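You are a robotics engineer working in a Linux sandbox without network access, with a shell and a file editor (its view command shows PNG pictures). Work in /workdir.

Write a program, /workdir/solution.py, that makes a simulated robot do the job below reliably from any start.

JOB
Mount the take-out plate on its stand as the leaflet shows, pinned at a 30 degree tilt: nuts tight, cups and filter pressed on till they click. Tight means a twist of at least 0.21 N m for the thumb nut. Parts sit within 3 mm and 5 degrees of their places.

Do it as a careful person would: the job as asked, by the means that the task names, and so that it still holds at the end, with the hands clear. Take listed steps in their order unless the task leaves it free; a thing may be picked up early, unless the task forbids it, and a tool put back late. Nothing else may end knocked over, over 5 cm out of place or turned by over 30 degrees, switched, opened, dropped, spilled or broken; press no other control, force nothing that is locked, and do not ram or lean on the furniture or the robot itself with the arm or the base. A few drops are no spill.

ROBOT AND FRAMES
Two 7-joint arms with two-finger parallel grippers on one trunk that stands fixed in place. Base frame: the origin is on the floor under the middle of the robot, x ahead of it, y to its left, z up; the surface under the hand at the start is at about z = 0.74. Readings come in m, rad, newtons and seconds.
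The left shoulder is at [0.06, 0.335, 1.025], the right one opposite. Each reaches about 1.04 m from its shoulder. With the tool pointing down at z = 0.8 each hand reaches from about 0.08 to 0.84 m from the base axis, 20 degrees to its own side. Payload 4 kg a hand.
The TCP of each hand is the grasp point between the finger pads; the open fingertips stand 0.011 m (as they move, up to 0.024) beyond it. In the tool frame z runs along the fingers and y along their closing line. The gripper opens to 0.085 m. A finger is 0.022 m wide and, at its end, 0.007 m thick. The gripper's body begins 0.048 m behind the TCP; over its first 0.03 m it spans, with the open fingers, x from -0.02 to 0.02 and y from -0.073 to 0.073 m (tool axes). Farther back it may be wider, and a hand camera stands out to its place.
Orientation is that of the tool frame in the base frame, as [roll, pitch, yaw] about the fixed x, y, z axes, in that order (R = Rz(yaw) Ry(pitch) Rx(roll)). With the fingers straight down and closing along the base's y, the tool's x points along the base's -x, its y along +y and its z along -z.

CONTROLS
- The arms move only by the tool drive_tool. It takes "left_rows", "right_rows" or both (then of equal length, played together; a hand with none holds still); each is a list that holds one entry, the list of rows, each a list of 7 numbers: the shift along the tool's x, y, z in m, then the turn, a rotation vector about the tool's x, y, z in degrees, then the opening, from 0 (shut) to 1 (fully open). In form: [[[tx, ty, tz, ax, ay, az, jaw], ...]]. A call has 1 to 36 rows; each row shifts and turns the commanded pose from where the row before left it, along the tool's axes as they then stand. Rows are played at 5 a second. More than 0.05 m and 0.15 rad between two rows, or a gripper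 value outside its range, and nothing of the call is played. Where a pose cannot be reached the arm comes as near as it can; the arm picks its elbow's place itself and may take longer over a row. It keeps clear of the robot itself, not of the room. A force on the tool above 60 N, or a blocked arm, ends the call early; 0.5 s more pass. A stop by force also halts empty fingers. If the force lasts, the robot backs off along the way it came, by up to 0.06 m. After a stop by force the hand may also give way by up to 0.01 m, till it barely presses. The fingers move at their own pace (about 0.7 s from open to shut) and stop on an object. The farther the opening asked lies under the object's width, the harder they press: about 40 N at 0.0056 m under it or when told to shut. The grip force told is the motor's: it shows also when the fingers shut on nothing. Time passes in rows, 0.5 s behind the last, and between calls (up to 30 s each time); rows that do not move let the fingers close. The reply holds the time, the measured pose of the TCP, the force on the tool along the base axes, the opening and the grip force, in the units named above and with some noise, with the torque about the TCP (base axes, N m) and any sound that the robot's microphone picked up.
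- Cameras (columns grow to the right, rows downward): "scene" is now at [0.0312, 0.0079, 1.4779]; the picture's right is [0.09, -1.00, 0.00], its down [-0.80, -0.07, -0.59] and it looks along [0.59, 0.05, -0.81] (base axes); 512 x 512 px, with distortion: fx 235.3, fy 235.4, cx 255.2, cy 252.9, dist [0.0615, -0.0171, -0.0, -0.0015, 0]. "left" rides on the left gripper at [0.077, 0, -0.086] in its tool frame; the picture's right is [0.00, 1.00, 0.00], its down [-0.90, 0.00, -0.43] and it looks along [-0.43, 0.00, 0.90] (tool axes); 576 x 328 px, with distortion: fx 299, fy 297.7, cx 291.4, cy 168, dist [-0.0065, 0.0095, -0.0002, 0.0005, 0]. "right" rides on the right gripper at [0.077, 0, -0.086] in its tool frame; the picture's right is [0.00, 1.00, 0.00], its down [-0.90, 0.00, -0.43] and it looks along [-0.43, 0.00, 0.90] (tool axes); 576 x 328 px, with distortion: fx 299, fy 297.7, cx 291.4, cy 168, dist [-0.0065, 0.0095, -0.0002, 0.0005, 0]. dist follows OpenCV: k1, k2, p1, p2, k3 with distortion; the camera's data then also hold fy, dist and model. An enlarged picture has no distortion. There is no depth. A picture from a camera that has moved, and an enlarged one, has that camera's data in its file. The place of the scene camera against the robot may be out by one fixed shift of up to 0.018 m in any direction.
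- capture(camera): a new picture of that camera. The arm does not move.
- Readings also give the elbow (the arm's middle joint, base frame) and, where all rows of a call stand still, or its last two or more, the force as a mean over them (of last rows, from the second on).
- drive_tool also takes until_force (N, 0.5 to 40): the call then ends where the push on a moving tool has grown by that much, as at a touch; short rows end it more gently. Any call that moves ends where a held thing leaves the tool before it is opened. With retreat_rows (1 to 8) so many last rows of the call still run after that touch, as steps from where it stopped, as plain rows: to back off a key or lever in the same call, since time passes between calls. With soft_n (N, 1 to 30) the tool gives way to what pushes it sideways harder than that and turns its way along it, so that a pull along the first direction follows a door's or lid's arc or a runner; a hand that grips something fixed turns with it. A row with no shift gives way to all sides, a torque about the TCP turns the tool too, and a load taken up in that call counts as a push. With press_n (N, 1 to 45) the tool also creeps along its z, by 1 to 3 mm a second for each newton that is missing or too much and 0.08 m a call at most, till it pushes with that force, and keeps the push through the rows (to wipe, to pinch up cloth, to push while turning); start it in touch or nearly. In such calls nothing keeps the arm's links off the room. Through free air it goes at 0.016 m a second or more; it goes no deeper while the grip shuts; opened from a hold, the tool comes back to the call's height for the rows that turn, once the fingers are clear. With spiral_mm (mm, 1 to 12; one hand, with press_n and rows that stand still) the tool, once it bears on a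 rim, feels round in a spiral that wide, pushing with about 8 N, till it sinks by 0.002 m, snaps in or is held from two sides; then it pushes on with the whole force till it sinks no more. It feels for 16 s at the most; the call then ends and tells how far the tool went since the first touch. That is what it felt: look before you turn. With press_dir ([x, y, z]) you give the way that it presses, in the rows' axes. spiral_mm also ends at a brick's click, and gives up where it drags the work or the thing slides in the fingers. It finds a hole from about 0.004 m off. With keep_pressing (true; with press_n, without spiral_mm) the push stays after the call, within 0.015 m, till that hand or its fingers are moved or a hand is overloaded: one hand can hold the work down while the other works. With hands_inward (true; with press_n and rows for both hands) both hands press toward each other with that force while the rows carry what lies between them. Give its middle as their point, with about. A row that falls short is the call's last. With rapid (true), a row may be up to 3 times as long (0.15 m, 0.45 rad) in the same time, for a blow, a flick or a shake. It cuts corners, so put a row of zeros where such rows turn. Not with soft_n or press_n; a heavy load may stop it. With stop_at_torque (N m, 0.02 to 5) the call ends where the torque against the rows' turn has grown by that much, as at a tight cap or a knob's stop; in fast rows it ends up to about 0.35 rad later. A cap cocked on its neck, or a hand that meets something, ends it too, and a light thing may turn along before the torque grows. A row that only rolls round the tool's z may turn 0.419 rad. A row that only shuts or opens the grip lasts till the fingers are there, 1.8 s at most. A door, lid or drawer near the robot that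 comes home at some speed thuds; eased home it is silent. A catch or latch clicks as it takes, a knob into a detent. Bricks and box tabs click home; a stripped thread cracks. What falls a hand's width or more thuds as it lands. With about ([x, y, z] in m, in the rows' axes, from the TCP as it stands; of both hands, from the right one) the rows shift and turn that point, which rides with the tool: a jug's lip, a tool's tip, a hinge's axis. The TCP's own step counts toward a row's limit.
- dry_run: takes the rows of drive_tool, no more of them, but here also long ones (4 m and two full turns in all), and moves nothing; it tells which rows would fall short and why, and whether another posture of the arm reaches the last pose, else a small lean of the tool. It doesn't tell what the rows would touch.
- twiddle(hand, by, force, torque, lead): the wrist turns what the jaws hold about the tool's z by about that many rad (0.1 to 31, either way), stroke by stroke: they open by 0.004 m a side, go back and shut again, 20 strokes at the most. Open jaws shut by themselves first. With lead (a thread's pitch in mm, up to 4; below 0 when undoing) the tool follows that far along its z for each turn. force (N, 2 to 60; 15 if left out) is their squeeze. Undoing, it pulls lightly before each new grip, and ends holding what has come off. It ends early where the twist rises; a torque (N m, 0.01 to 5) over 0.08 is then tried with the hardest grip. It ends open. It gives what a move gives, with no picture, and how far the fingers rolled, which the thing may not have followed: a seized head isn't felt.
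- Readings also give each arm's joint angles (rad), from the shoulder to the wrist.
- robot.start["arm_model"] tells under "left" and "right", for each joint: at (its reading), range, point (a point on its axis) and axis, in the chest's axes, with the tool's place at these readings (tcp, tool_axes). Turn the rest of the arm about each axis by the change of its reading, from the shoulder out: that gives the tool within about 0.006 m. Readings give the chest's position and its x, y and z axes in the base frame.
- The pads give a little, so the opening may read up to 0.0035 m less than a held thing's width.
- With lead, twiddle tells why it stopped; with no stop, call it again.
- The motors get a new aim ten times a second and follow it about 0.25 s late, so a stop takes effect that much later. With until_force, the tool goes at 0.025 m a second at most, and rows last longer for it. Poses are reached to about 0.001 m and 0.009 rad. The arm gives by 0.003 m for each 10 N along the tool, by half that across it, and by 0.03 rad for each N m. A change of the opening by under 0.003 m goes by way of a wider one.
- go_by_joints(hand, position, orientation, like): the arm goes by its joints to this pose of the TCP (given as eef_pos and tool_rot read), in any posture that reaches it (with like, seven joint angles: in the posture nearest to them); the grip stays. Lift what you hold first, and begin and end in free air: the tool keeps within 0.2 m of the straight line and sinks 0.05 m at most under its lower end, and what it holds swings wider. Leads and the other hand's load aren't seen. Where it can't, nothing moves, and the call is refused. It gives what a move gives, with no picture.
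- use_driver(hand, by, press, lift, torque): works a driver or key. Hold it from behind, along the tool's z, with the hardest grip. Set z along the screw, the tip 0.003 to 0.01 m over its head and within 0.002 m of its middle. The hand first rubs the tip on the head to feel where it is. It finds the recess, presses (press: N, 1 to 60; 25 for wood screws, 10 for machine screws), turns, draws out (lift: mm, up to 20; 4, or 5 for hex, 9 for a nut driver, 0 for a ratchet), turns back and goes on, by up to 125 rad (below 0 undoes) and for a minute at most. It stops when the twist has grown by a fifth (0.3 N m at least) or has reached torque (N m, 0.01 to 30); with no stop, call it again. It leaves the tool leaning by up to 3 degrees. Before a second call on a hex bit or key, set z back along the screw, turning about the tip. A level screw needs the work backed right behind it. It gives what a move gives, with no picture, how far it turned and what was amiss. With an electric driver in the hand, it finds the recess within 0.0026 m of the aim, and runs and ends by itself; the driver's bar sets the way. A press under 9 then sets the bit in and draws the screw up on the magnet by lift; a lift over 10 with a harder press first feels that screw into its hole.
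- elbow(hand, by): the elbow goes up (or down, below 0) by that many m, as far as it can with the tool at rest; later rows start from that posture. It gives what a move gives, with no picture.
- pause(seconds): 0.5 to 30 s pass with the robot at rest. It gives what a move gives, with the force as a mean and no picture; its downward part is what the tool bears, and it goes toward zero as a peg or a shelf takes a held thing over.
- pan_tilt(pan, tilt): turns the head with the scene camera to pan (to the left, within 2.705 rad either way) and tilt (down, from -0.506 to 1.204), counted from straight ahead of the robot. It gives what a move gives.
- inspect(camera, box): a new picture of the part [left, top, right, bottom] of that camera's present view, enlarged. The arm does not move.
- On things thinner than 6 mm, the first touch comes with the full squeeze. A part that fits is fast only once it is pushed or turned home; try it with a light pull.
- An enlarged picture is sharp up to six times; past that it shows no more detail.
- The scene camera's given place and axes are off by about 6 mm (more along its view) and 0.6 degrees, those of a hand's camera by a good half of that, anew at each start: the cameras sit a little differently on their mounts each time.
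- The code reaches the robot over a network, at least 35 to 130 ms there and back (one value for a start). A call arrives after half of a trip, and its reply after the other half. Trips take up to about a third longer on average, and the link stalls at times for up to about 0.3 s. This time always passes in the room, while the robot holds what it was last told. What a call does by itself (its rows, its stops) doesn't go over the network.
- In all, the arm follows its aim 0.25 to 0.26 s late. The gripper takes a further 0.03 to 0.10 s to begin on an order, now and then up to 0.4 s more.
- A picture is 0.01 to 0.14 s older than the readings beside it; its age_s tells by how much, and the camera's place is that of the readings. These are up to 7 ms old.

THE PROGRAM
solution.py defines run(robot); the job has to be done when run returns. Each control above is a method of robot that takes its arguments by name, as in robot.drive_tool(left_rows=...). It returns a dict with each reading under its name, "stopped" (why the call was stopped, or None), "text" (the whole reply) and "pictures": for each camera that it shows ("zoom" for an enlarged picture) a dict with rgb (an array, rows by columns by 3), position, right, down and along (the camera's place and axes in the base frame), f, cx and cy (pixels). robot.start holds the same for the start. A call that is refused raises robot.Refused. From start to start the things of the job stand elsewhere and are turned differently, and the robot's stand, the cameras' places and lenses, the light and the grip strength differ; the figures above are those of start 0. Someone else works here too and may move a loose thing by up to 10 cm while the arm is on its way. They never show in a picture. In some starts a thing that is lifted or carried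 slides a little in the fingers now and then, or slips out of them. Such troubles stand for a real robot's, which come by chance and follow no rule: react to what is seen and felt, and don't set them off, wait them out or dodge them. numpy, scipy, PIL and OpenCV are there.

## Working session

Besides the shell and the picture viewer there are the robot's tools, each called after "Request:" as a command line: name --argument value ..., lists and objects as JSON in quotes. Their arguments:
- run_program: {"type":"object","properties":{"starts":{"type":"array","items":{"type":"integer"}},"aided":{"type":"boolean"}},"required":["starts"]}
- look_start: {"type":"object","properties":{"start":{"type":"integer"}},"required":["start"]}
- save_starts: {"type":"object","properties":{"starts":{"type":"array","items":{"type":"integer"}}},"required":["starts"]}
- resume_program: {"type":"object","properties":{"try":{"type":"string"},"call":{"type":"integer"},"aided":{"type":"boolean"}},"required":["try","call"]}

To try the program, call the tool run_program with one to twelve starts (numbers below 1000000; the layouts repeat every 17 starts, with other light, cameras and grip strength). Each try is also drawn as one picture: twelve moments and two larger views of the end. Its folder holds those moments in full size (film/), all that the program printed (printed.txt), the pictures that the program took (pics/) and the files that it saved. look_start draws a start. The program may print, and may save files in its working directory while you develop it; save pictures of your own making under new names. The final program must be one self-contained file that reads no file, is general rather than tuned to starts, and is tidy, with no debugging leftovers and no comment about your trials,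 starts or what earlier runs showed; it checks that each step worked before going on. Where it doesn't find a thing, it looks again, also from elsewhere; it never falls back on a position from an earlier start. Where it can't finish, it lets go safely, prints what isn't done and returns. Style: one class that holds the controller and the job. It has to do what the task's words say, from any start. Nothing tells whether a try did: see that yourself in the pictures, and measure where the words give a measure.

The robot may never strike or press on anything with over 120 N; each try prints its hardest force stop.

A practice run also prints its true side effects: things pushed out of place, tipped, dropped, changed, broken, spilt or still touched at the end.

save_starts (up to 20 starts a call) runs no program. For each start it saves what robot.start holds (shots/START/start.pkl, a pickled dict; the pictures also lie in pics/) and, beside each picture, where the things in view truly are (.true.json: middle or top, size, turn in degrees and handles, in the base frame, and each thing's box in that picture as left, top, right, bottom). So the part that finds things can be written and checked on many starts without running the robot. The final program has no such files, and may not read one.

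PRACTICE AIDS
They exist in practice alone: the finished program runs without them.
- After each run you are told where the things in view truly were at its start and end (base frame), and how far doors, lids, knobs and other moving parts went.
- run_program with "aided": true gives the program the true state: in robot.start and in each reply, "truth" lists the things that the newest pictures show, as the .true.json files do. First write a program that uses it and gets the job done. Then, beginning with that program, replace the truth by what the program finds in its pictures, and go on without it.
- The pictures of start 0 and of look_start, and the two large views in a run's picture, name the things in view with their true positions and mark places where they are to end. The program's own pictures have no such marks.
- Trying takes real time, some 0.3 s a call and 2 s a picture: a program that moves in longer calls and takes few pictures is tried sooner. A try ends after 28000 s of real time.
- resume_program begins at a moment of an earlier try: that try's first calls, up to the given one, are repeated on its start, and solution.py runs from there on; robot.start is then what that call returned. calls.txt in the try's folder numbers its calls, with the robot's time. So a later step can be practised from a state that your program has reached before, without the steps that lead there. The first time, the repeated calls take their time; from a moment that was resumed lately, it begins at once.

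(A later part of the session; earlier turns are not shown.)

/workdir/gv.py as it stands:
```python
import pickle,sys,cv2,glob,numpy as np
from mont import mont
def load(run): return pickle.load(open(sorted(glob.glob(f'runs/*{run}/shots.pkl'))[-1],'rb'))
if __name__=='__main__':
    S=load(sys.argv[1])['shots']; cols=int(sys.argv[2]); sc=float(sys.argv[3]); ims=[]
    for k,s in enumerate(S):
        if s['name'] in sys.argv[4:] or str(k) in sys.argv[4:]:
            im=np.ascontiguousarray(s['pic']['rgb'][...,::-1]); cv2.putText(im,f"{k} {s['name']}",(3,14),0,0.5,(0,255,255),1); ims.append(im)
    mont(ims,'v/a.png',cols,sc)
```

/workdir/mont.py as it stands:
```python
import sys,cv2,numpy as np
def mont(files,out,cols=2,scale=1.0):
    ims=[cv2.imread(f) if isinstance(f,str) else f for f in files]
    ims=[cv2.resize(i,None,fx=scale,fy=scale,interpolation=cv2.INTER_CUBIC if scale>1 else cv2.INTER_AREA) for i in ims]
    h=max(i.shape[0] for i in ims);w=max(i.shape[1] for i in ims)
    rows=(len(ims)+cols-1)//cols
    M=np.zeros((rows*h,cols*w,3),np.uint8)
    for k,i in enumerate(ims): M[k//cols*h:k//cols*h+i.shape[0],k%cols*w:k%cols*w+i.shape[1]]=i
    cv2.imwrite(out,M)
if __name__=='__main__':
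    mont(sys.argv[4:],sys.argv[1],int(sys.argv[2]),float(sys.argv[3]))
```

```bash
cd /workdir && cat src/d_vision*
```

```text
# ---------------------------------------------------------------- pictures

GAMMA = 2.2


def make_view(picture, camera, covers=()):
    """An undistorted picture with its camera's pose; the covers are solids that stand in its way."""
    focal = np.array([picture["f"], picture.get("fy", picture["f"])])
    centre = np.array([picture["cx"], picture["cy"]]) - 0.5
    matrix = np.array([[focal[0], 0, centre[0]], [0, focal[1], centre[1]], [0, 0, 1]])
    rgb = cv2.undistort(np.asarray(picture["rgb"], np.uint8), matrix, np.array(picture.get("dist", [0] * 5), float))
    light = cv2.GaussianBlur((np.float32(rgb) / 255) ** GAMMA, (0, 0), 0.7)
    view = SimpleNamespace(light=light, rgb=255 * light ** (1 / GAMMA), focal=focal, centre=centre, camera=camera)
    view.clear = np.pad(np.float32(~covered_by(view, covers))[3:-3, 3:-3], 3)
    return view


def project(view, points):
    local = carry(inv(view.camera), points)
    return local[..., :2] / np.maximum(local[..., 2:], 1) * view.focal + view.centre


def pixels_per_mm(view, points):
    return view.focal[0] / np.maximum(carry(inv(view.camera), points)[..., Z], 1)


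def rays(view, pixels):
    flat = (pixels - view.centre) / view.focal
    return unit(np.concatenate([flat, np.ones_like(flat[..., :1])], -1) @ view.camera[:3, :3].T)


def at_height(view, pixels, height):
    """The points that the pixels show, were they that high over the table."""
    ray = rays(view, pixels)
    return view.camera[:3, 3] + ray * (TABLE + height - view.camera[Z, 3]) / np.minimum(ray[..., 2:], -1e-3)


def sample(image, pixels):
    flat = pixels.reshape(-1, pixels.shape[-2], 2).astype(np.float32)
    values = cv2.remap(np.asarray(image, np.float32), flat, None, cv2.INTER_LINEAR)
    return values.reshape(pixels.shape[:-1] + image.shape[2:])


def covered_by(view, solids, margin=0.0):
    """Where the solids, grown by the margin, lie in the picture."""
    mask = np.zeros(view.rgb.shape[:2], np.uint8)
    rim = turn(Z, np.arange(15, 360, 30))[:, :3, X]
    for solid in solids:
        ring = np.sign(rim) * (solid.half - solid.rounding) + rim * (solid.rounding + margin)
        height = (solid.half[Z] + margin) * UP
        points = carry(solid.pose, np.vstack(np.linspace(ring - height, ring + height, 5)))
        points = points[carry(inv(view.camera), points)[:, Z] > 10]
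        if len(points) > 2:
            cv2.fillConvexPoly(mask, cv2.convexHull(np.int32(16 * project(view, points))), 1, shift=4)
    return mask > 0


def greenness(view):
    red, green, blue = np.log(np.moveaxis(view.rgb, -1, 0) + 12)
    return green - (red + blue) / 2


def match(template, pose, reach, swing):
    """Slides and turns a pose till the template fits best; also gives the score.

    The template lists a view, an image made of it, and the points that should lie where that image is high.
    """
    x, y, yaw = grid(*[np.linspace(-1, 1, 13)] * 3).T
    for scale in (1, 0.3, 0.1):
        poses = pose @ shift(x * reach * scale, y * reach * scale) @ turn(Z, yaw * swing * scale)
        score = 0
        for view, image, points in template:
            blur = min((reach * scale / 15 + 1.5) * pixels_per_mm(view, pose[:3, 3]), 20)
            image = cv2.GaussianBlur(np.float32(image * view.clear), (0, 0), blur)
            score = score + sample(image, project(view, carry(poses, points))).mean(1)
        pose = poses[score.argmax()]
    return pose, score.max()


# ---------------------------------------------------------------- edges, and poses fitted to them

def line(first, last, count):
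    """Points of an edge, each followed by the edge's direction."""
    points = np.linspace(first, last, count + 2)
    return np.hstack([points[1:-1], unit(np.diff(points, axis=0))[1:]])


def circle(pose, radius, count=24):
    rim = pose @ turn(Z, np.arange(count) * 360 / count) @ shift(x=radius)
    return np.hstack([rim[:, :3, 3], rim[:, :3, Y]])


RIM = circle(np.eye(4), 1)


def carry_edges(pose, edges):
    return np.hstack([carry(pose, edges[:, :3]), edges[:, 3:] @ pose[:3, :3].T])


def box_edges(low, high, bevel, eye):
    """The outline of a box with rounded edges."""
    edges, middle = [np.zeros((0, 6))], np.add(low, high) / 2
    for a, b in itertools.combinations(grid(*zip(low, high)), 2):
        outward = np.sign(a - middle) * (a == b)
        if np.count_nonzero(outward) == 2 and np.sum((eye - a) * outward > 0) == 1:
            graze = unit(np.cross(b - a, eye - a))
            inset = bevel * (graze * np.sign(graze @ outward) - outward)
            edges.append(line(a + inset, b + inset, int(norm(b - a) / 7)))
    return np.vstack(edges)


def revolved(profile, eye):
    """The rims and the outline that the eye sees of a round body with this (height, radius) profile."""
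    heights, radii = np.transpose(profile)
    edges = [RIM * (r, r, 0, 1, 1, 1) + (0, 0, z, 0, 0, 0) for z, r in profile]
    for (z0, r0), (z1, r1) in zip(profile, profile[1:]):
        facing = (r0 + (r1 - r0) * (eye[Z] - z0) / max(z1 - z0, 0.1)) / max(norm(eye[:2]), 0.1)
        if z1 - z0 > 3 and abs(facing) < 1:
            side = line((r0, 0, z0), (r1, 0, z1), int((z1 - z0) / 2))
            edges += [carry_edges(pose, side)
                      for pose in turn(Z, np.degrees(np.arctan2(eye[Y], eye[X]) + np.arccos(facing) * np.array([-1, 1])))]
    edges = np.vstack(edges)
    way = edges[:, :3] + unit(eye - edges[:, :3]) * np.linspace(0.7, 7, 30)[:, None, None] ** 2
    return edges[~(np.hypot(way[..., X], way[..., Y]) < np.interp(way[..., Z], heights, radii, 0, 0) - 0.05).any(0)]


def seen_from(pose, outline, eye):
    """An outline given in its own frame, for an eye in the frame that the pose is given in."""
    return carry_edges(pose, outline(carry(inv(pose), eye)))


def cradle_outline(eye):
    return np.vstack([box_edges(*box, 0.3, eye) for box in CRADLE_BOXES[:2]] + [seen_from(LEVER, partial(revolved, KNOB), eye)])


def stand_outline(tilt, eye):
    edges = [box_edges(*box, bevel, eye) for box, bevel in zip(GREEN_BOXES, (0, 0.5, 3))]
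    edges[1:] = [upright[upright[:, Z] > 15] for upright in edges[1:]]
    edges += [circle(PIVOT @ turn(Y, -mark) @ shift(-55, y) @ turn(X, 90), 4.3, 10)
              for mark in (0, 30, 60) for y in (-156, -140)]
    edges += [seen_from(bolt, partial(revolved, ((0, 6.4), (4.6, 6.4))), eye)[::2] for bolt in BOLTS]
    return np.vstack(edges + [seen_from(cradle_on(np.eye(4), tilt), cradle_outline, eye)])


def plate_outline(eye):
    edges = [circle(shift(0, y, 8), radius, 12) for y, radius in ((-73, 4.2), (-42, 4.5), (42, 4.5), (73, 4.2))]
    for a, b in zip(PLATE_RIM, np.roll(PLATE_RIM, -1, axis=0)):
        edges.append(line((*a, 8), (*b, 8), int(norm(b - a) / 5)))
    edges += [seen_from(shift(*p), partial(revolved, ((0, 4), (9, 4))), eye)[::3] for p in NIPPLES]
    return np.vstack(edges)


def part_outline(kind, eye):
    if kind is PLATE:
        return plate_outline(eye)
    bores = [circle(shift(z=z), radius, 12) for z, radius in kind.bores.items() if (eye[Z] > z) == (z > 0)]
    return np.vstack([revolved(kind.profile, eye)] + bores)


def in_sight(view, edges, solids):
    clear = sample(view.clear, project(view, edges[:, :3])) > 0.99
    return edges[clear & ~hidden(edges[:, :3], view.camera[:3, 3], solids)]


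def find_edges(view, edges, reach):
    """For each model edge, the plane through the camera and the nearest strong edge seen, and its strength."""
    if not len(edges):
        return np.zeros((0, 3)), np.zeros(0)
    pixels = project(view, edges[:, :3])
    along = unit(project(view, edges[:, :3] + 0.1 * edges[:, 3:]) - pixels)
    across = along[:, ::-1] * (1, -1)
    span = np.clip(reach * pixels_per_mm(view, edges[:, :3]), 1.5, 60)[:, None]
    steps = np.arange(-np.ceil(span.max()) - 1, np.ceil(span.max()) + 1.1, 0.5)
    probes = pixels[:, None] + across[:, None] * steps[:, None]
    profile = sum(sample(view.light, probes + k * along[:, None]) for k in (-1.5, 0, 1.5)) / 3
    slope = norm(profile[:, 2:] - profile[:, :-2], axis=2)
    before, here, after, steps = slope[:, :-2], slope[:, 1:-1], slope[:, 2:], steps[2:-2]
    level = 255 * (profile[:, 2:-2].mean(2) + 1e-4) ** (1 / GAMMA)
    contrast = here * 255 / GAMMA * (level / 255) ** (1 - GAMMA) / (level + 60)
    contrast *= (here >= np.maximum(before, after)) & (abs(steps) <= span)
    best = np.arange(len(edges)), (np.sqrt(contrast) * np.exp(-0.5 * (steps / span) ** 2)).argmax(1)
    fine = (before - after)[best] / np.minimum((before - 2 * here + after)[best], -1e-6) / 4
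    found = pixels + across * (steps[best[1]] + np.clip(fine, -0.5, 0.5))[:, None]
    strength = np.clip(contrast[best] / 0.06 - 0.3, 0, 1) * (sample(view.clear, found) > 0.99)
    return unit(np.cross(rays(view, found), rays(view, found + along))), strength


def edge_equations(view, edges, reach):
    """The planes of the edges found, how far the model's points miss them, and weights against strays."""
    normals, strength = find_edges(view, edges, reach)
    miss = ((edges[:, :3] - view.camera[:3, 3]) * normals).sum(1)
    return normals, miss, strength / (1 + (miss / max(reach / 3, 0.3)) ** 2)


def leverage(pose, points, normals):
    """How far points move along the normals for a small step of the pose that they ride with."""
    normals = normals @ pose[:3, :3]
    return np.hstack([normals, np.cross(carry(inv(pose), points), normals)])


def fit(views, outline, pose, spread, reaches, solids=()):
    """Fits a pose to the edges in the views; spread tells how far it may stray along and about its own axes.

    Also gives the share of the model's edges that were found.
    """
    first, stiffness = pose, np.diag(1 / np.r_[spread[:3], np.radians(spread[3:])] ** 2)
    for reach in reaches:
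        matrix, pull, weights = stiffness, stiffness @ to_step(inv(first) @ pose), []
        for view in views:
            edges = in_sight(view, seen_from(pose, outline, view.camera[:3, 3]), solids)
            normals, miss, weight = edge_equations(view, edges, reach)
            jacobian = leverage(pose, edges[:, :3], normals)
            weighted = jacobian.T * weight * 4 / reach ** 2
            matrix, pull = matrix + weighted @ jacobian, pull + weighted @ miss
            weights.extend(weight)
        pose = pose @ from_step(-np.linalg.solve(matrix, pull))
    return pose, np.sum(weights) / (len(weights) + 5)


def fit_mount(views, tools, stand, tilt, spread):
    """Fits a hand camera's mount, and the stand's pose with it, to views from several tool poses."""
    first, mount = stand, CAMERA_MOUNT
    stiffness = np.diag(1 / np.r_[spread[:3], np.radians(spread[3:]), [3] * 3, [0.002] * 3] ** 2)
    for reach in (14, 14, 10, 10, 7, 7, 5, 3, 2, 2, 1.5, 1, 1, 1):
        matrix, weights = stiffness, []
        pull = stiffness @ np.r_[to_step(inv(first) @ stand), to_step(inv(CAMERA_MOUNT) @ mount)]
        for view, tool in zip(views, tools):
            view.camera = tool @ mount
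            edges = seen_from(stand, partial(stand_outline, tilt), view.camera[:3, 3])
            edges = in_sight(view, edges, stand_solids(stand, tilt))
            normals, miss, weight = edge_equations(view, edges, reach)
            jacobian = np.hstack([leverage(stand, edges[:, :3], normals), -leverage(view.camera, edges[:, :3], normals)])
            weighted = jacobian.T * weight * 4 / reach ** 2
            matrix, pull = matrix + weighted @ jacobian, pull + weighted @ miss
            weights.extend(weight)
        step = -np.linalg.solve(matrix, pull)
        stand, mount = stand @ from_step(step[:6]), mount @ from_step(step[6:])
    return mount, stand, np.mean(weights)


# ---------------------------------------------------------------- finding things

def match_stand(views, stand, reach, swing):
    """The stand's rough pose from where the pictures are green, and how well it matches."""
    frame = np.vstack([grid(np.linspace(-77, 57, 8), np.linspace(-167, 167, 14), (12,)),
                       grid((-72, -20, 32), (-156, -140), (30, 70, 112)), grid((-32, 32), (140, 156), (30, 70, 112))])
    around = np.vstack([grid((-84, 64), np.linspace(-170, 170, 12), (12,)), grid(np.linspace(-80, 60, 10), (-174, 174), (12,)),
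                        grid((-23, 23), np.linspace(-135, 135, 10), (91,))])
    template = []
    for view, (points, sign) in itertools.product(views, ((frame, 1), (around, -1))):
        seen = ~hidden(points, carry(inv(stand), view.camera[:3, 3]), stand_solids(np.eye(4), 0))
        template.append((view, sign * (greenness(view) > 0.35) / len(views), points[seen]))
    return match(template, stand, reach, swing)


def spot_stand(view):
    """The stand, if one of the picture's green patches has its shape."""
    _, _, stats, centres = cv2.connectedComponentsWithStats(np.uint8(greenness(view) > 0.35))
    found = [(None, 0.5)]
    for k in 1 + np.argsort(-stats[1:, cv2.CC_STAT_AREA])[:3]:
        x, y, _ = at_height(view, centres[k], 25)
        found.append(match_stand([view], shift(x, y, TABLE) @ turn(Z, np.degrees(np.arctan2(y, x))), 80, 50))
    return max(found, key=lambda pair: pair[1])[0]


def spot_leaflet(view, stand):
    """The leaflet's foot, from the pattern of green drawings on it."""
    drawings = [(150, 215), (48, 215), (-18, 220), (-150, 207), (180, 112), (52, 120), (-18, 112), (-150, 120),
                (100, 33), (-96, 27), (-25, 50), (-165, 20)]
    blanks = [(y, z) for y in range(-200, 201, 100) for z in (170, 280)] + [(180, 50), (25, 50), (100, 245), (-90, 220)]
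    green = greenness(view)
    green = (green > np.median(green) + 0.1) & ~covered_by(view, stand_solids(stand, 0), 8)
    template = [(view, sign * green, carry(LEAFLET_LEAN, np.insert(points, 0, 0, axis=1)))
                for points, sign in ((drawings, 1), (blanks, -1))]
    found = [match(template, stand @ shift(x, y), 70, 35) for x, y in grid((100, 200, 300), range(-300, 301, 120))]
    return max([(None, 0.3)] + found, key=lambda pair: pair[1])[0]


def table_tone(views, stand):
    """The table's colour, as the views show it round the stand."""
    points = carry(stand, grid(range(-180, 121, 15), range(-400, 401, 15), (0,)))
    tones = []
    for view in views:
        pixels = project(view, points[~hidden(points, view.camera[:3, 3], stand_solids(stand, 0))])
        tones.extend(np.log(sample(view.rgb, pixels)[sample(view.clear, pixels) > 0.99] + 2))
    warmth = np.dot(tones, (1, 0, -1))
    return np.median(np.array(tones)[warmth >= np.median(warmth)], 0)


def sort_colours(view, tone, fixtures):
    """Gives the view a mask for each colour, judged against the table's tone, outside the known fixtures."""
    red, green, blue = np.moveaxis(np.log(view.rgb + 2) - tone, -1, 0)
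    bright, cool, leafy = (red + green + blue) / 3, blue - red, green - (red + blue) / 2
    grey = (abs(leafy + 0.04) < 0.11) & (bright > -0.7) & (cool < 0.55) & ((cool > 0.11) | (view.rgb.min(2) > 245))
    brass = (cool < -0.35) & (leafy > -0.05) & (red > green - 0.15)
    glare = (bright > 0.4) & (cool < 0.1) & (leafy > -0.02) & (cv2.dilate(np.uint8(brass), np.ones((25, 25))) > 0)
    masks = dict(table=(abs(leafy) < 0.06) & (abs(cool) < 0.1) & (bright > -0.9) & (bright < 0.45) & ~grey,
                 black=(bright < -0.7) & (abs(leafy + 0.06) < 0.16) & (cool > 0.11) & (cool < 0.6),
                 grey=grey & ~glare, brass=brass | glare,
                 blue=(cool > 0.7) & (blue > green + 0.15), red=(red - green > 0.5) & (leafy < -0.15))
    view.free = (view.clear > 0) & ~covered_by(view, fixtures, 2)
    view.all_colours, view.colours = masks, {name: mask & view.free for name, mask in masks.items()}


def spots(view, colour, least, most):
    """The pixels at the middles of patches of a colour whose half width, in mm, is within the bounds."""
    mask = np.uint8(view.colours[colour])
    cv2.drawContours(mask, cv2.findContours(mask, cv2.RETR_EXTERNAL, cv2.CHAIN_APPROX_SIMPLE)[0], -1, 1, cv2.FILLED)
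    depth = cv2.distanceTransform(mask, cv2.DIST_L2, 5)
    inside = np.argwhere(mask)[:, ::-1]
    peaks = np.argwhere((depth > 2) & (depth == cv2.dilate(depth, np.ones((7, 7)))))
    found = []
    for row, column in sorted(peaks, key=lambda peak: -depth[tuple(peak)]):
        middle = np.array([column, row], float)
        scale = pixels_per_mm(view, at_height(view, middle, 20))
        if least < depth[row, column] / scale < most and all(norm(middle - other) > 1.2 * most * scale for other in found):
            for _ in range(3):
                middle = inside[norm(inside - middle, axis=1) < 1.15 * most * scale].mean(0)
            away = norm(inside - middle, axis=1) / (most * scale)
            if np.sum((away > 1.3) & (away < 1.64)) < 0.35 * np.pi * (most * scale) ** 2:
                found.append(middle)
    return np.reshape(found, (-1, 2))


def patch_length(view, colour, pixel):
    """How long, in pixels, the patch of a colour round a pixel is."""
    outlines = cv2.findContours(np.uint8(view.colours[colour]), cv2.RETR_LIST, cv2.CHAIN_APPROX_SIMPLE)[0]
    nearest = min(outlines, key=lambda outline: abs(cv2.pointPolygonTest(outline, pixel.tolist(), True)))
    return 2 * cv2.minEnclosingCircle(nearest)[1]


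def spot_plate(view):
    """The plate's rough pose, if the picture has brass spots in the pattern of its nipples."""
    points = at_height(view, spots(view, "brass", 4, 11), 26)
    found = [(None, 3.6)]
    for middle, end in itertools.permutations(points, 2):
        if abs(norm(end - middle) - 103) < 10:
            pose = pointing(middle - 14 * UP, end - middle) @ turn(Y, -90) @ turn(Z, 90)
            miss = norm(carry(pose, NIPPLES)[:, None, :2] - points[:, :2], axis=2).min(1)
            found.append((pose, np.exp(-(miss / 12) ** 2).sum()))
    return max(found, key=lambda pair: pair[1])[0]


def part_spots(view, kind):
    if kind is PLATE:
        pose = spot_plate(view)
        return np.zeros((0, 2)) if pose is None else project(view, carry(pose, [(0, 0, PLATE.mark)]))
    return spots(view, kind.colour, 0.58 * kind.radius, 1.4 * kind.radius)


def spot_tilt(views, stand):
    """The cradle's tilt, and the share of its edges that were found."""
    outline, found = partial(seen_from, shift(z=-4), cradle_outline), []
    for guess in range(-6, 70, 6):
        pose, share = fit(views, outline, stand @ PIVOT @ turn(Y, -guess), (0.01, 0.01, 0.01, 0.01, 4, 0.01),
                          (6, 4, 3, 2, 1.5, 1), stand_solids(stand, guess)[:-1])
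        found.append((-np.degrees(to_step(inv(stand) @ pose)[3 + Y]), share))
    return max(found, key=lambda pair: pair[1])


def crossing(views, pixels):
    """The point nearest to the rays through one pixel of each view."""
    eyes = np.array([view.camera[:3, 3] for view in views])
    across = np.array([np.eye(3) - np.outer(rays(view, p), rays(view, p)) for view, p in zip(views, pixels)])
    return np.linalg.lstsq(across.sum(0), np.einsum("nij,nj->i", across, eyes), rcond=None)[0]


def crowding(views, points):
    """For each point, from 0 to 1, how much it looks in all the views as if something lay there."""
    height, signs = points[..., Z] - TABLE, []
    for view in views:
        parts = sum(view.colours[colour] for colour in ("black", "brass", "blue", "red"))
        pixels = project(view, points)
        signs.append(sample(parts, pixels) * (height < 40)
                     + sample(view.colours["grey"], pixels) * np.interp(height, (12, 20, 36), (1, 0.3, 0.2), right=0))
    return np.min(signs, axis=0)


def beyond_outline(view, kind, pose, least=0.0):
    """How many mm each pixel lies outside a part's outline, leaving out what has less than the least radius."""
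    shape = np.zeros(view.clear.shape, np.uint8)
    if kind is PLATE:
        cv2.fillPoly(shape, [np.int32(16 * project(view, carry(pose, np.insert(PLATE_RIM, 2, 6, axis=1))))], 1, shift=4)
    else:
        rims = [project(view, carry(pose, RIM[:, :3] * r + z * UP)) for z, r in kind.profile if r > least]
        for pair in zip(rims, rims[1:]):
            cv2.fillConvexPoly(shape, cv2.convexHull(np.int32(16 * np.vstack(pair))), 1, shift=4)
    depths = [cv2.distanceTransform(side, cv2.DIST_L2, 3).clip(0, 999) for side in (1 - shape, shape)]
    return (depths[0] - depths[1]) / pixels_per_mm(view, pose[:3, 3])


def colour_share(view, colour, zone):
    return np.sum(view.colours[colour] & zone) / (np.sum(view.free & zone) + 5)


def colour_fit(view, kind, pose):
    """How much more of the part's colour lies just inside its outline than just outside."""
    beyond = beyond_outline(view, kind, pose, 5)
    return colour_share(view, kind.colour, abs(beyond + 0.8) < 0.8) - colour_share(view, kind.colour, abs(beyond - 0.8) < 0.8)


def credit(views, kind, pose, solids):
    """How surely the views show a loose part in a pose: it has its edges and its colour, and ends where it should."""
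    score = fit_part(views, kind, pose, [0.1] * 6, [1], solids)[1]
    for view in views:
        beyond = beyond_outline(view, kind, pose)
        score += 0.5 * colour_share(view, kind.colour, beyond < -0.5) / len(views)
        score -= (0.5 if kind is PLATE else 1.5) * colour_share(view, kind.colour, abs(beyond - 2.5) < 1.5) / len(views)
    return score


def fit_part(views, kind, pose, spread, reaches, solids=()):
    """Fits a part, turning it about its mark."""
    down = shift(z=-kind.mark)
    pose, share = fit(views, partial(seen_from, down, partial(part_outline, kind)), pose @ inv(down), spread, reaches, solids)
    return pose @ down, share


def fit_held(view, kind, pose, pads):
    """Fits a part that may have slid or turned between the pads, as far as one picture can show that."""
    pivot = pads @ turn(Y, -angle_between(pads[:3, Z], (pads - view.camera)[:3, 3]))
    outline = partial(seen_from, inv(pivot) @ pose, partial(part_outline, kind))
    found = [fit([view], outline, guess, (2, 0.1, 0.2, 0.1, 6, 0.1), (4, 3, 2, 1.5, 1, 0.7, 0.7))
             for guess in pivot @ np.vstack([shift(x=[0, -3, 3]), turn(Y, [-35, -15, 15, 35])])]
    slid, share = max(found, key=lambda pair: pair[1] - apart(pair[0], pivot) / 150)
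    unmoved = fit([view], outline, pivot, (0.2, 0.1, 0.2, 0.1, 0.4, 0.1), (1, 0.7, 0.7))[1]
    return (slid @ inv(pivot) @ pose, share) if share > unmoved + 0.15 else (pose, unmoved)


def settle(views, kind, pose, solids, rise=4.0, rock=0.3):
    """Fits a loose part that may rise and rock by so much; also scores how well the pose explains the views."""
    upward = abs(pose[Z, :3])
    spread = np.r_[4 * (1 - upward) + rise * upward, 15 * upward + rock * (1 - upward)]
    if kind is PLATE:
        return fit_part(views, kind, pose, spread, (8, 6, 4, 3, 2, 1.5, 1, 1), solids)
    pose, share = fit_part(views, kind, pose, np.r_[spread[:5], 0.01], (5, 4, 3, 3, 2, 2, 1.5, 1, 1), solids)
    spine = carry(pose, np.linspace(3, kind.length - 3, 12)[:, None] * UP)
    bare = np.mean([sample(view.colours["table"], project(view, spine)) for view in views]) * (upward[Z] < 0.7)
    return pose, share + np.mean([colour_fit(view, kind, pose) for view in views]) - bare


def guess_part(views, kind, point, solids):
    """Tries a round part standing, upside down and lying at a point; gives the best pose."""
    found = []
    for axis in [UP, -UP] + list(turn(Z, np.arange(0, 360, 20))[:, :3, X]):
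        mark = kind.mark if axis[Z] > 0 else min(kind.mark, np.mean(kind.grip))
        found.append(settle(views, kind, pointing(point - mark * axis, axis), solids))
    pose, score = max(found, key=lambda pair: pair[1] + 0.02 * pair[0][Z, Z])
    propped = settle(views, kind, pose, solids, rock=15)
    if propped[1] > score + 0.15:
        return propped[0]
    lowest = min(carry(pose, [(0, 0, 0), (0, 0, kind.length)])[:, Z]) - kind.width / 2 * abs(pose[Z, X])
    on_base = distance(np.r_[point[:2], TABLE + 1], solids[:1]) < 0
    sink = lowest - TABLE - 12 if on_base else min(lowest - SUPPORTS, key=abs)
    return shift(z=-sink * (abs(sink) < 3.5)) @ pose
```

```bash
cd /workdir && ls runs | tail -14; cat lg.sh; cat an.sh; grep -h '!' runs/017_start8/log.txt runs/017_start3/log.txt | cut -c1-420 | head -8
```

```text
016_start2
016_start5
016_start7
017_start10
017_start12
017_start13
017_start14
017_start15
017_start16
017_start3
017_start4
017_start6
017_start8
017_start9
#!/bin/bash
# lg.sh run from to [all]
f=$(ls -d /workdir/runs/*$1 | tail -1)/log.txt
awk -v a=$2 -v b=$3 '{n=substr($1,2)+0} n>=a && n<=b' $f | if [ -z "$4" ]; then grep -v "s   \. "; else cat; fi | sed -e "s/.\(left\|right\) joints allow[^]]*].//" -e "s/.stops so far: [0-9]*.//" -e 's/the force on the tool changed.*/FORCE/' -e 's/; the commanded pose.*//' -e 's/  */ /g' -e 's/\[ /[/g' -e 's/ \]/]/g' -e 's/np.float64//g' -e 's/ (\(left\|right\) hand)//' | cut -c1-190
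#!/bin/bash
# an.sh 017 : compact summary
cd /workdir
python - "$@" <<'P'
import sys,glob,re,numpy as np
for f in sorted(glob.glob(f'runs/{sys.argv[1]}*/log.txt'),key=lambda f:int(re.search(r'start(\d+)',f)[1])):
    print('==',f[5:-8],open(f[:-7]+'printed.txt').read().strip()[-150:].replace('\n',' | ')); step=''; P=[]
    for l in open(f):
        l=re.sub(r' +',' ',l.strip()).replace('[ ','[').replace(' ]',']').replace('np.float64',''); w=l.split(' ')
        if len(w)<3: continue
        g=lambda k: np.array(re.search(k+r' \[([^\]]*)\]',l)[1].split(),float)
        show=w[2] in('Setback:','FINAL','CRASH','END','LOST') and 'slipped' not in l
        if w[2]=='!': l=l.split('] ')[0]+']'; show=True
        if w[2]=='STEP': step=w[4]
        if w[2]=='tilt': P.append(re.search(r'\(([\d.-]+)',l)[1])
        if w[2]=='in' and step=='press_pin': P.append(str(g('in')[[0,2]]))
        if w[2]=='END': l+=' '+' '.join(P)
        if ' err ' in l and w[2] in('hold','again'):
            dt=abs(float(re.search(r' tilt (\S+)',l)[1])-float(re.search(r'truetilt (\S+)',l)[1]))
            show=np.linalg.norm(g(' err'))>2.6 or dt>4 or np.linalg.norm(g('priorerr'))>2.6
        if show: print(' ',l[:200])
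P
#146 574s ! go_by_joints the robot refused a move (it found no way there; nothing moved) S [-20.3 -42.  130.3] [ 1.8  0.6  1.1  2.2 -0.6  0.3 -2.7] [ 1.8  0.6  1.1  2.2 -0.6  0.3 -2.7] [379.7 -42.1 868.9] None
#65 140s ! go_by_joints the robot refused a move (it found no way there; nothing moved) S [-307.6 -670.6  398.1] [-1.1  0.1  0.1  1.4 -0.   1.6 -1.9] [-0.2  0.7  0.   1.8 -0.6  1.1 -1.1] [ 455.7 -267.5  824.1] None
#121 441s ! go_by_joints the robot refused a move (it found no way there; nothing moved) S [-18.2  42.3 124.3] [ 1.6  0.8  1.   1.8 -0.7  0.5 -2.1] [ 1.7  0.8  1.2  1.8 -0.6  0.6 -2.2] [453.   42.5 916.2] None
#330 1063s ! drive_tool the cup slipped out of the fingers S [-80.6 223.4 117.3] [ 0.4  0.3  0.   2.2  0.1  0.4 -0.9] [] [] thud
```

```bash
cd /workdir && ./lg.sh 017_start6 230 1100 | cut -c1-170 | head -90
```

```text
#235 825s examine dowel S [157.8 -240.1 16.3] tilt 0.1 score 0.79 err [-0.6 -0.3 0.] truetilt 0 
#235 825s plan right final [3.7 inf] lean 0 part in tool [0. 0. 48.5]
#238 830s again dowel S [157.9 -239.5 16.3] tilt 0.1 score 0.88 moved [0.5 -0.1 0. 0. 0. -0.] err [-0.5 0.2 0.] truetilt 0 priorerr [-0.6 -0.3 0.] 
#243 840s ! drive_tool the dowel slipped out of the fingers S [-25.8 -211.3 121.] [0.1 0.4 -0.2 2. 0.3 0.5 -1.1] [] [] None
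#243 840s Setback: the dowel slipped out of the fingers.
#244 840s LOST [(array([-18.7, -193. , 6.3]), 90)]
#261 872s examine dowel S [-76.9 247.6 -1.5] tilt 0.1 score 0.23 err [-74.5 174.7 -97.8] truetilt 30 
#276 910s examine dowel S [-154. 433.1 6.3] tilt 90.0 score -0.11 err [-151.3 360.3 -90.] truetilt 30 
#282 932s examine dowel S [-8.1 717.4 16.3] tilt 0.1 score -0.32 err [-5. 644.4 -80.] truetilt 30 
#288 946s examine dowel S [-153.6 434.8 11.] tilt 90.0 score -0.12 err [-150.9 362.1 -85.3] truetilt 30 
#294 961s examine dowel S [-246.9 460.3 -7.3] tilt 90.0 score -0.44 err [-244.2 387.7 -103.7] truetilt 30 
#300 978s examine dowel S [-69.4 735.9 34.] tilt 90.0 score -0.72 err [-66.2 663. -62.3] truetilt 30 
#306 994s examine dowel S [-153. 436.1 12.8] tilt 90.0 score -0.19 err [-150.3 363.4 -83.6] truetilt 30 
#312 1005s examine dowel S [-35.5 671.7 42.2] tilt 180.0 score -0.04 err [-32.4 598.8 -54.1] truetilt 30 
#318 1019s examine dowel S [-101.7 434.8 16.3] tilt 90.0 score -0.05 err [-99. 361.9 -80.] truetilt 30 
#324 1035s examine dowel S [-266.1 397.2 39.7] tilt 90.0 score -0.49 err [-263.5 324.6 -56.6] truetilt 30 
#339 1066s examine dowel S [-117.7 324.9 6.4] tilt 90.1 score -0.04 err [-115.2 252. -90.] truetilt 30 
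#345 1083s examine dowel S [-153.3 431.5 6.3] tilt 90.0 score -0.07 err [-150.6 358.7 -90.] truetilt 30 
#351 1098s examine dowel S [-131.7 668.6 36.4] tilt 90.0 score -0.42 err [-128.6 595.8 -59.9] truetilt 30 
#357 1115s examine dowel S [-104.3 282.2 16.3] tilt 0.0 score -0.16 err [-101.8 209.3 -80.] truetilt 30 
#363 1127s examine dowel S [-154. 433.6 6.3] tilt 90.0 score -0.14 err [-151.3 360.8 -90.] truetilt 30 
#371 1142s examine dowel S [-207.1 511.5 45.6] tilt 180.0 score -0.28 err [-204.3 438.9 -50.8] truetilt 30 
#377 1156s examine dowel S [-33.5 667.7 16.3] tilt 0.0 score -0.20 err [-30.4 594.8 -80.] truetilt 30 
#387 1178s examine dowel S [-94.9 435.9 -4.8] tilt 0.0 score -0.08 err [-92.2 363.1 -101.1] truetilt 30 
#393 1191s examine dowel S [200.8 681. 36.8] tilt 90.0 score -0.27 err [203.9 607.7 -59.5] truetilt 30 
#399 1208s examine dowel S [-121.1 633.8 16.3] tilt 0.0 score 0.03 err [-118.1 561. -80.] truetilt 30 
#422 1253s examine dowel S [68. 671.1 34.2] tilt 90.0 score -0.43 err [71.1 598. -62.1] truetilt 30 
#428 1267s examine dowel S [-88.7 248.9 12.6] tilt 90.0 score -0.15 err [-86.3 176.1 -83.7] truetilt 30 
#438 1284s examine dowel S [-112.4 401.8 16.3] tilt 0.0 score -0.18 err [-109.8 329. -80.] truetilt 30 
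#444 1292s examine dowel S [-263.9 429.1 37.1] tilt 90.0 score -0.26 err [-261.2 356.6 -59.2] truetilt 30 
#450 1300s examine dowel S [-97. 276.2 49.7] tilt 0.0 score 0.10 err [-94.5 203.3 -46.6] truetilt 30 
#456 1318s examine dowel S [-141.4 246.1 8.9] tilt 101.9 score 0.18 err [-139. 173.3 -87.5] truetilt 30 
#463 1333s examine dowel S [-140.9 245. 11.3] tilt 90.0 score 0.19 err [-138.6 172.2 -85.1] truetilt 30 
#471 1352s examine dowel S [-152.5 431.7 11.2] tilt 90.0 score 0.01 err [-149.9 358.9 -85.1] truetilt 30 
#478 1369s examine dowel S [-83.2 247.7 -1.8] tilt 0.1 score 0.12 err [-80.8 174.9 -98.1] truetilt 30 
#484 1383s examine dowel S [-105.5 434.7 11.6] tilt 90.0 score -0.21 err [-102.8 361.8 -84.8] truetilt 30 
#490 1396s examine dowel S [-153.7 436.6 6.3] tilt 90.0 score 0.11 err [-151. 363.8 -90.] truetilt 30 
#496 1408s examine dowel S [-100.2 437.9 16.3] tilt 90.0 score -0.15 err [-97.5 365. -80.] truetilt 30 
#502 1420s examine dowel S [62.2 715.3 35.9] tilt 90.0 score -0.50 err [65.3 642.2 -60.4] truetilt 30 
#510 1438s examine dowel S [102.8 652.4 16.3] tilt 0.0 score -0.16 err [105.9 579.2 -80.] truetilt 30 
#516 1450s examine dowel S [-101.1 434.8 12.5] tilt 90.0 score -0.03 err [-98.4 361.9 -83.9] truetilt 30 
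#522 1467s examine dowel S [-152.4 242.6 -2.3] tilt 0.1 score 0.30 err [-150. 169.8 -98.6] truetilt 30 
#529 1484s examine dowel S [-87.8 248.5 12.5] tilt 90.1 score -0.04 err [-85.5 175.7 -83.9] truetilt 30 
#535 1495s examine dowel S [-106.4 419.8 26.3] tilt 0.1 score -0.16 err [-103.8 347. -70.] truetilt 30 
#543 1507s examine dowel S [-141.4 241.9 11.3] tilt 90.0 score 0.15 err [-139. 169.1 -85.1] truetilt 30 
#550 1522s examine dowel S [-75.6 247. 8.4] tilt 0.1 score 0.31 err [-73.2 174.1 -87.9] truetilt 30 
#556 1534s examine dowel S [-163.5 433.5 -4.7] tilt 0.1 score 0.09 err [-160.8 360.7 -101.] truetilt 30 
#562 1548s examine dowel S [-97.6 259.3 26.3] tilt 0.1 score -0.27 err [-95.2 186.4 -70.] truetilt 30 
#568 1564s examine dowel S [-88.8 438.2 -1.1] tilt 0.2 score 0.27 err [-86.1 365.3 -97.4] truetilt 30 
#576 1581s examine dowel S [-88.9 438.5 -4.4] tilt 0.1 score 0.13 err [-86.2 365.7 -100.8] truetilt 30 
#583 1598s examine dowel S [-87.4 245.2 12.1] tilt 90.0 score 0.14 err [-85. 172.3 -84.3] truetilt 30 
#590 1607s examine dowel S [-89. 261.9 34.1] tilt 0.0 score -0.25 err [-86.6 189. -62.3] truetilt 30 
#596 1621s examine dowel S [-163.5 433.2 -3.7] tilt 0.1 score 0.12 err [-160.8 360.4 -100.] truetilt 30 
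#602 1638s examine dowel S [-76.6 247.7 -1.3] tilt 0.0 score 0.32 err [-74.2 174.9 -97.6] truetilt 30 
#609 1654s examine dowel S [-92.8 245. 12.4] tilt 90.0 score -0.14 err [-90.4 172.1 -83.9] truetilt 30 
#616 1664s examine dowel S [-140.4 242. 10.4] tilt 90.0 score 0.15 err [-138. 169.2 -86.] truetilt 30 
#622 1679s examine dowel S [-107.1 312.9 16.3] tilt 0.1 score -0.19 err [-104.6 240.1 -80.] truetilt 30 
#630 1692s examine dowel S [-152.9 431.4 6.4] tilt 90.0 score 0.04 err [-150.2 358.6 -90.] truetilt 30 
#636 1709s examine dowel S [212. 649.3 21.3] tilt 0.1 score 0.12 err [215.1 576. -75.] truetilt 30 
#644 1723s examine dowel S [1.7 396.6 16.3] tilt 0.0 score 0.03 err [4.3 323.6 -80.] truetilt 30 
#652 1734s examine dowel S [-109.8 371. 31.8] tilt 90.0 score 0.12 err [-107.2 298.1 -64.5] truetilt 30 
#660 1749s examine dowel S [-141.8 244.2 6.4] tilt 90.1 score -0.15 err [-139.4 171.4 -90.] truetilt 30 
#670 1774s examine dowel S [-89.5 245.2 16.3] tilt 90.0 score 0.01 err [-87.1 172.3 -80.] truetilt 30 
#676 1788s examine dowel S [-152.9 435.7 6.4] tilt 90.0 score -0.01 err [-150.2 363. -90.] truetilt 30 
#682 1799s examine dowel S [-109.1 329.3 16.3] tilt 0.0 score -0.15 err [-106.6 256.4 -80.] truetilt 30 
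#688 1806s examine dowel S [-141.8 242.3 6.4] tilt 90.0 score 0.15 err [-139.4 169.5 -90.] truetilt 30 
#695 1822s examine dowel S [-81.1 246.2 -4.6] tilt 0.0 score -0.04 err [-78.8 173.3 -100.9] truetilt 30 
#701 1838s examine dowel S [-107.2 321.5 22.8] tilt 0.1 score -0.23 err [-104.6 248.7 -73.5] truetilt 30 
#709 1852s examine dowel S [-88.4 245.1 16.3] tilt 90.0 score -0.03 err [-86.1 172.3 -80.] truetilt 30 
#715 1867s examine dowel S [-5.8 397.1 39.7] tilt 180.0 score 0.04 err [-3.1 324.1 -56.6] truetilt 30 
#721 1880s examine dowel S [-105.2 425.1 26.3] tilt 0.0 score -0.17 err [-102.5 352.3 -70.] truetilt 30 
#727 1892s examine dowel S [-146.8 430.4 16.4] tilt 90.0 score -0.00 err [-144.1 357.7 -80.] truetilt 30 
#733 1912s examine dowel S [-142.3 241.5 11.6] tilt 90.0 score 0.15 err [-139.9 168.7 -84.8] truetilt 30 
#739 1927s examine dowel S [-142.9 242.9 6.3] tilt 90.0 score -0.12 err [-140.5 170.1 -90.] truetilt 30 
#745 1938s examine dowel S [-150.9 431.6 11.9] tilt 90.0 score 0.05 err [-148.2 358.8 -84.4] truetilt 30 
#751 1951s examine dowel S [-101.6 437.7 16.3] tilt 90.0 score -0.11 err [-98.9 364.9 -80.] truetilt 30 
#757 1965s examine dowel S [-154.8 431.1 6.3] tilt 90.0 score -0.08 err [-152.1 358.3 -90.] truetilt 30 
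#763 1977s examine dowel S [-118.4 382.4 22.6] tilt 0.1 score -0.26 err [-115.8 309.5 -73.7] truetilt 30 
#769 1992s examine dowel S [-170. 446.6 16.4] tilt 0.1 score -0.04 err [-167.3 373.9 -80.] truetilt 30 
#775 2006s examine dowel S [-113. 403.5 19.9] tilt 0.0 score -0.16 err [-110.4 330.7 -76.5] truetilt 30 
#781 2018s examine dowel S [-92.1 271.7 35.1] tilt 0.0 score -0.08 err [-89.7 198.8 -61.3] truetilt 30 
#787 2036s examine dowel S [-154.6 432.3 10.7] tilt 90.0 score -0.05 err [-151.9 359.5 -85.6] truetilt 30 
#793 2053s examine dowel S [-103.1 434.5 11.8] tilt 90.1 score -0.06 err [-100.4 361.6 -84.5] truetilt 30 
#799 2068s examine dowel S [-223.8 361.4 40.2] tilt 90.0 score -0.34 err [-221.2 288.7 -56.1] truetilt 30 
#807 2086s examine dowel S [-141.4 243.2 12.] tilt 90.0 score 0.00 err [-139. 170.5 -84.4] truetilt 30 
#813 2094s examine dowel S [-141. 241.6 10.3] tilt 90.0 score 0.07 err [-138.7 168.8 -86.] truetilt 30 
#822 2112s examine dowel S [-90.6 249.5 9.9] tilt 90.0 score -0.07 err [-88.2 176.6 -86.5] truetilt 30 
#829 2126s examine dowel S [-88.7 248.6 11.9] tilt 90.0 score -0.14 err [-86.3 175.7 -84.5] truetilt 30 
#835 2140s examine dowel S [-152.1 431.4 12.3] tilt 90.0 score 0.06 err [-149.4 358.6 -84.1] truetilt 30 
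#841 2152s examine dowel S [-99. 438.7 10.7] tilt 90.0 score 0.23 err [-96.3 365.9 -85.6] truetilt 30 
```

```bash
cd /workdir && ./lg.sh 017_start6 243 256 all | cut -c1-150; ./lg.sh 017_start6 1040 1085 | cut -c1-150; ls runs/017_start6/pics | wc -l; ls runs/017_start6/pics | sed -n '1,4p'; sed -n '240,250p' runs/017_start6/calls.txt | cut -c1-120; cat lab.py; cat rec.py
```

```text
#243 840s ! drive_tool the dowel slipped out of the fingers S [-25.8 -211.3 121.] [0.1 0.4 -0.2 2. 0.3 0.5 -1.1] [] [] None
#243 840s Setback: the dowel slipped out of the fingers.
#244 840s LOST [(array([-18.7, -193. , 6.3]), 90)]
#245 842s . drive r [474.3 -212.1 860.9] F [0.2 -0.5 -0.1] gap 5.9 
#246 846s . go_by r [468.4 -221.5 857.4] F [-0.4 -0.6 0.1] gap 5.9 
#247 848s . drive r [468.1 -221.6 857.3] F [0.2 -0.3 0.8] gap 85.3 
#249 850s . go_by r [479.6 -220.4 914.3] F [0. 0.1 0.3] gap 85.3 
#250 852s . go_by r [309.2 119.1 878.3] F [0.1 -0.5 0.3] gap 85.3 
#252 855s . go_by r [315.6 21. 876.4] F [0.9 -0.4 -0.5] gap 85.3 
#254 862s . go_by r [427.9 187.7 1041.1] F [-0.1 0.6 0.5] gap 85.3 
#255 864s . go_by r [456.4 217.6 869.7] F [0.6 -0.2 0.] gap 85.3 
#1057 2689s examine dowel S [-18.3 -193.5 6.4] tilt 90.1 score 0.62 err [0.4 -0.5 0.] truetilt 90 
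#1057 2689s plan right rest [112.3 -204. 7.] up 0 [inf inf inf inf inf inf 38.6 inf] lean 90 part in tool [-7. -17. 18.3]
#1065 2713s again dowel S [-18.1 -193.8 6.4] tilt 90.1 score 0.87 moved [0. -0.2 0.3 -0. -0. -0.] err [0.6 -0.8 0.] truetilt 90 priorerr [0.4 -0.5 0.]
#1070 2724s ! drive_tool the dowel slipped out of the fingers S [78.3 -238.7 79.7] [-0.4 0.9 -0. 1.9 1.6 -1. -0.3] [] [] None
#1070 2724s Setback: the dowel slipped out of the fingers.
#1071 2724s LOST [(array([6.4, -257. , 6.3]), 90)]
#1081 2746s examine dowel S [6.9 -256.9 6.3] tilt 90.1 score 0.74 err [0.5 0.1 0.] truetilt 90 
#1081 2746s plan right rest [-130. -220. 0.] up 1 [inf inf inf inf 19.6 27.3] lean 60 part in tool [-16.5 0. 33.5]
#1084 2754s again dowel S [5. -256.3 6.3] tilt 90.1 score 0.94 moved [0. 0.2 -2. -0.1 -0. 0.] err [-1.4 0.6 0.] truetilt 90 priorerr [0.5 0.1 0.] 
1314
000_left.json
000_left.png
000_right.json
000_right.png
240 834.0 s drive_tool
241 835.1 s drive_tool
242 836.9 s drive_tool
243 840.5 s drive_tool
244 840.5 s capture
245 841.5 s drive_tool
246 846.3 s go_by_joints
247 847.8 s drive_tool
248 847.9 s capture
249 849.6 s go_by_joints
250 852.4 s go_by_joints
import glob,pickle,time,sys
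exec(''.join(open(f).read() for f in sorted(glob.glob('src/[a-d]_*.py'))))
from mont import mont
from gv import load
np.set_printoptions(precision=2,suppress=True,linewidth=170)
def rd(r,h): return placed(1000*np.array(r[h+'_eef_pos']),Rotation.from_euler('xyz',r[h+'_tool_rot']))
def sv(s,mount=None):
    p=s['pic']
    if s['cam']=='scene': return make_view(p,placed(1000*np.array(p['position']),Rotation.from_matrix(np.column_stack([p['right'],p['down'],p['along']]))),[])
    T=rd(s['state'],s['cam']); b=finger_solids(T,1000*s['state'][s['cam']+'_finger_gap'])
    v=make_view(p,T@(CAMERA_MOUNT if mount is None else mount[s['cam']]),b); v.tool=T; return v
def dd(a,b):
    s=to_step(inv(a)@b); return np.r_[s[:3],np.degrees(s[3:])]
def bgr(v): return np.ascontiguousarray(v.rgb[...,::-1].astype(np.uint8))
RUNS=[0,1,2,4,7,8,9,10,11,12,13,14,16]
def world(k,D):
    t=[t for t in D['things'] if t['name']=='leaflet'][0]; L=shift(t['centre'][0]*1e3,t['centre'][1]*1e3,740)@turn(Z,t['yaw']+90)@shift(-96)
    return stand_solids(D['stand'],0)[1:]+[block(L@LEAFLET_LEAN,(-8,-218,-5),(12,218,310))]
COL=dict(table=(120,140,150),grey=(255,255,255),black=(255,0,255),brass=(0,200,255),blue=(255,80,0),red=(0,0,255))
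def labels(v):
    im=bgr(v)//4
    for n,m in v.colours.items(): im[m]=COL.get(n,(0,255,0))
    return im

def tones(D,M):
    return {h:table_tone([sv(s,M) for s in D['shots'] if s['name']=='calib' and s['cam']==h],D['stand']) for h in HANDS if h in M}
def draw(v,kind,P,half=45,size=240,solids=()):
    c=project(v,carry(P,(0,0,kind.length/2))); r=half*pixels_per_mm(v,P[:3,3]); k=size/2/r
    A=np.array([[k,0,size/2-k*c[0]],[0,k,size/2-k*c[1]]]); im=cv2.warpAffine(bgr(v),A,(size,size),flags=cv2.INTER_CUBIC)
    e=in_sight(v,seen_from(P,partial(part_outline,kind),v.camera[:3,3]),solids)
    for p in project(v,e[:,:3]): cv2.circle(im,tuple(np.int32(np.round(A@np.r_[p,1]))),0,(0,255,255))
    return im
import json
def st(run,n):
    d=pickle.load(open(sorted(glob.glob(f'runs/*{run}/state{n}.pkl'))[-1],'rb')); return SimpleNamespace(**d)
def pv(run,name,S=None,fix=()):
    f=sorted(glob.glob(f'runs/*{run}/pics/{name}*.png'))[-1]; p=json.load(open(f[:-4]+'.json')); p['rgb']=cv2.imread(f)[...,::-1]
    C=placed(1000*np.array(p['position']),Rotation.from_matrix(np.column_stack([p['right'],p['down'],p['along']]))); h=f[:-4].split('_')[-1]
    v=make_view(p,C,finger_solids(C@inv(CAMERA_MOUNT),85))
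    if S: sort_colours(v,S.tones[h],list(fix) or stand_solids(S.stand,S.tilt)[1:]+[block(S.leaflet@LEAFLET_LEAN,(-20,-220,-10),(12,220,310))])
    return v
from lab import *
KN={k.name:k for k in KINDS}
def recs(run):
    f=open(sorted(glob.glob(f'runs/*{run}/rec.pkl'))[-1],'rb')
    while True:
        try: yield pickle.load(f)
        except Exception: return
def rv(raw,fix=None):
    p=dict(raw['pic']); p['rgb']=cv2.imdecode(p['png'],1); v=make_view(p,raw['camera'],finger_solids(raw['tool'],raw['gap'])); v.raw=raw
    if raw['tone'] is not None: sort_colours(v,raw['tone'],fix[1:] if fix else [])
    return v
if __name__=='__main__':
    # rec.py run tag kind [n from] [n to]
    ims=[]; a=sys.argv; lo=int(a[4]) if len(a)>4 else 0; hi=int(a[5]) if len(a)>5 else 1e9
    for run in a[1].split(','):
      for r in recs(run):
        if r['tag'] in a[2].split(',') and (a[3]=='all' or r['kind'].split()[-1] in a[3].split(',')) and lo<=r['views'][-1]['n']<=hi:
            for raw in r['views']:
                k=KN[r['kind']]; im=draw(rv(raw),k,r['pose'],140 if k is PLATE else 32,200); cv2.putText(im,f"{raw['n']} {r['tag']} {r['score']:.2f}",(3,12),0,0.4,(0,255,0),1); ims.append(im)
    mont(ims[:24],'v/a.png',6)
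```

```bash
cd /workdir && ls runs/017_start6/pics | grep png | sed -n '70,100p' | tr '\n' ' '; awk '$1<=260' runs/017_start6/calls.txt | grep -c -E "capture|inspect"; cat mont.py; ls runs/017_start6/*.pkl | tr '\n' ' '
```

```text
1072_zoom.png 1074_left.png 1075_zoom.png 1078_left.png 1079_zoom.png 1081_left.png 1082_zoom.png 1084_left.png 1085_zoom.png 1087_left.png 1088_zoom.png 1090_left.png 1091_zoom.png 1093_left.png 1094_zoom.png 1096_left.png 1098_left.png 1099_zoom.png 1101_left.png 1102_zoom.png 1104_left.png 1106_left.png 1108_left.png 110_left.png 1110_left.png 1112_left.png 1115_left.png 1118_left.png 1120_left.png 1121_zoom.png 1123_left.png 76
import sys,cv2,numpy as np
def mont(files,out,cols=2,scale=1.0):
    ims=[cv2.imread(f) if isinstance(f,str) else f for f in files]
    ims=[cv2.resize(i,None,fx=scale,fy=scale,interpolation=cv2.INTER_CUBIC if scale>1 else cv2.INTER_AREA) for i in ims]
    h=max(i.shape[0] for i in ims);w=max(i.shape[1] for i in ims)
    rows=(len(ims)+cols-1)//cols
    M=np.zeros((rows*h,cols*w,3),np.uint8)
    for k,i in enumerate(ims): M[k//cols*h:k//cols*h+i.shape[0],k%cols*w:k%cols*w+i.shape[1]]=i
    cv2.imwrite(out,M)
if __name__=='__main__':
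    mont(sys.argv[4:],sys.argv[1],int(sys.argv[2]),float(sys.argv[3]))
runs/017_start6/rec.pkl runs/017_start6/state1.pkl runs/017_start6/state10.pkl runs/017_start6/state11.pkl runs/017_start6/state12.pkl runs/017_start6/state13.pkl runs/017_start6/state14.pkl runs/017_start6/state15.pkl runs/017_start6/state16.pkl runs/017_start6/state17.pkl runs/017_start6/state18.pkl runs/017_start6/state19.pkl runs/017_start6/state2.pkl runs/017_start6/state20.pkl runs/017_start6/state21.pkl runs/017_start6/state22.pkl runs/017_start6/state23.pkl runs/017_start6/state24.pkl runs/017_start6/state25.pkl runs/017_start6/state26.pkl runs/017_start6/state27.pkl runs/017_start6/state28.pkl runs/017_start6/state29.pkl runs/017_start6/state3.pkl runs/017_start6/state30.pkl runs/017_start6/state31.pkl runs/017_start6/state32.pkl runs/017_start6/state33.pkl runs/017_start6/state4.pkl runs/017_start6/state5.pkl runs/017_start6/state6.pkl runs/017_start6/state7.pkl runs/017_start6/state8.pkl runs/017_start6/state9.pkl 
```

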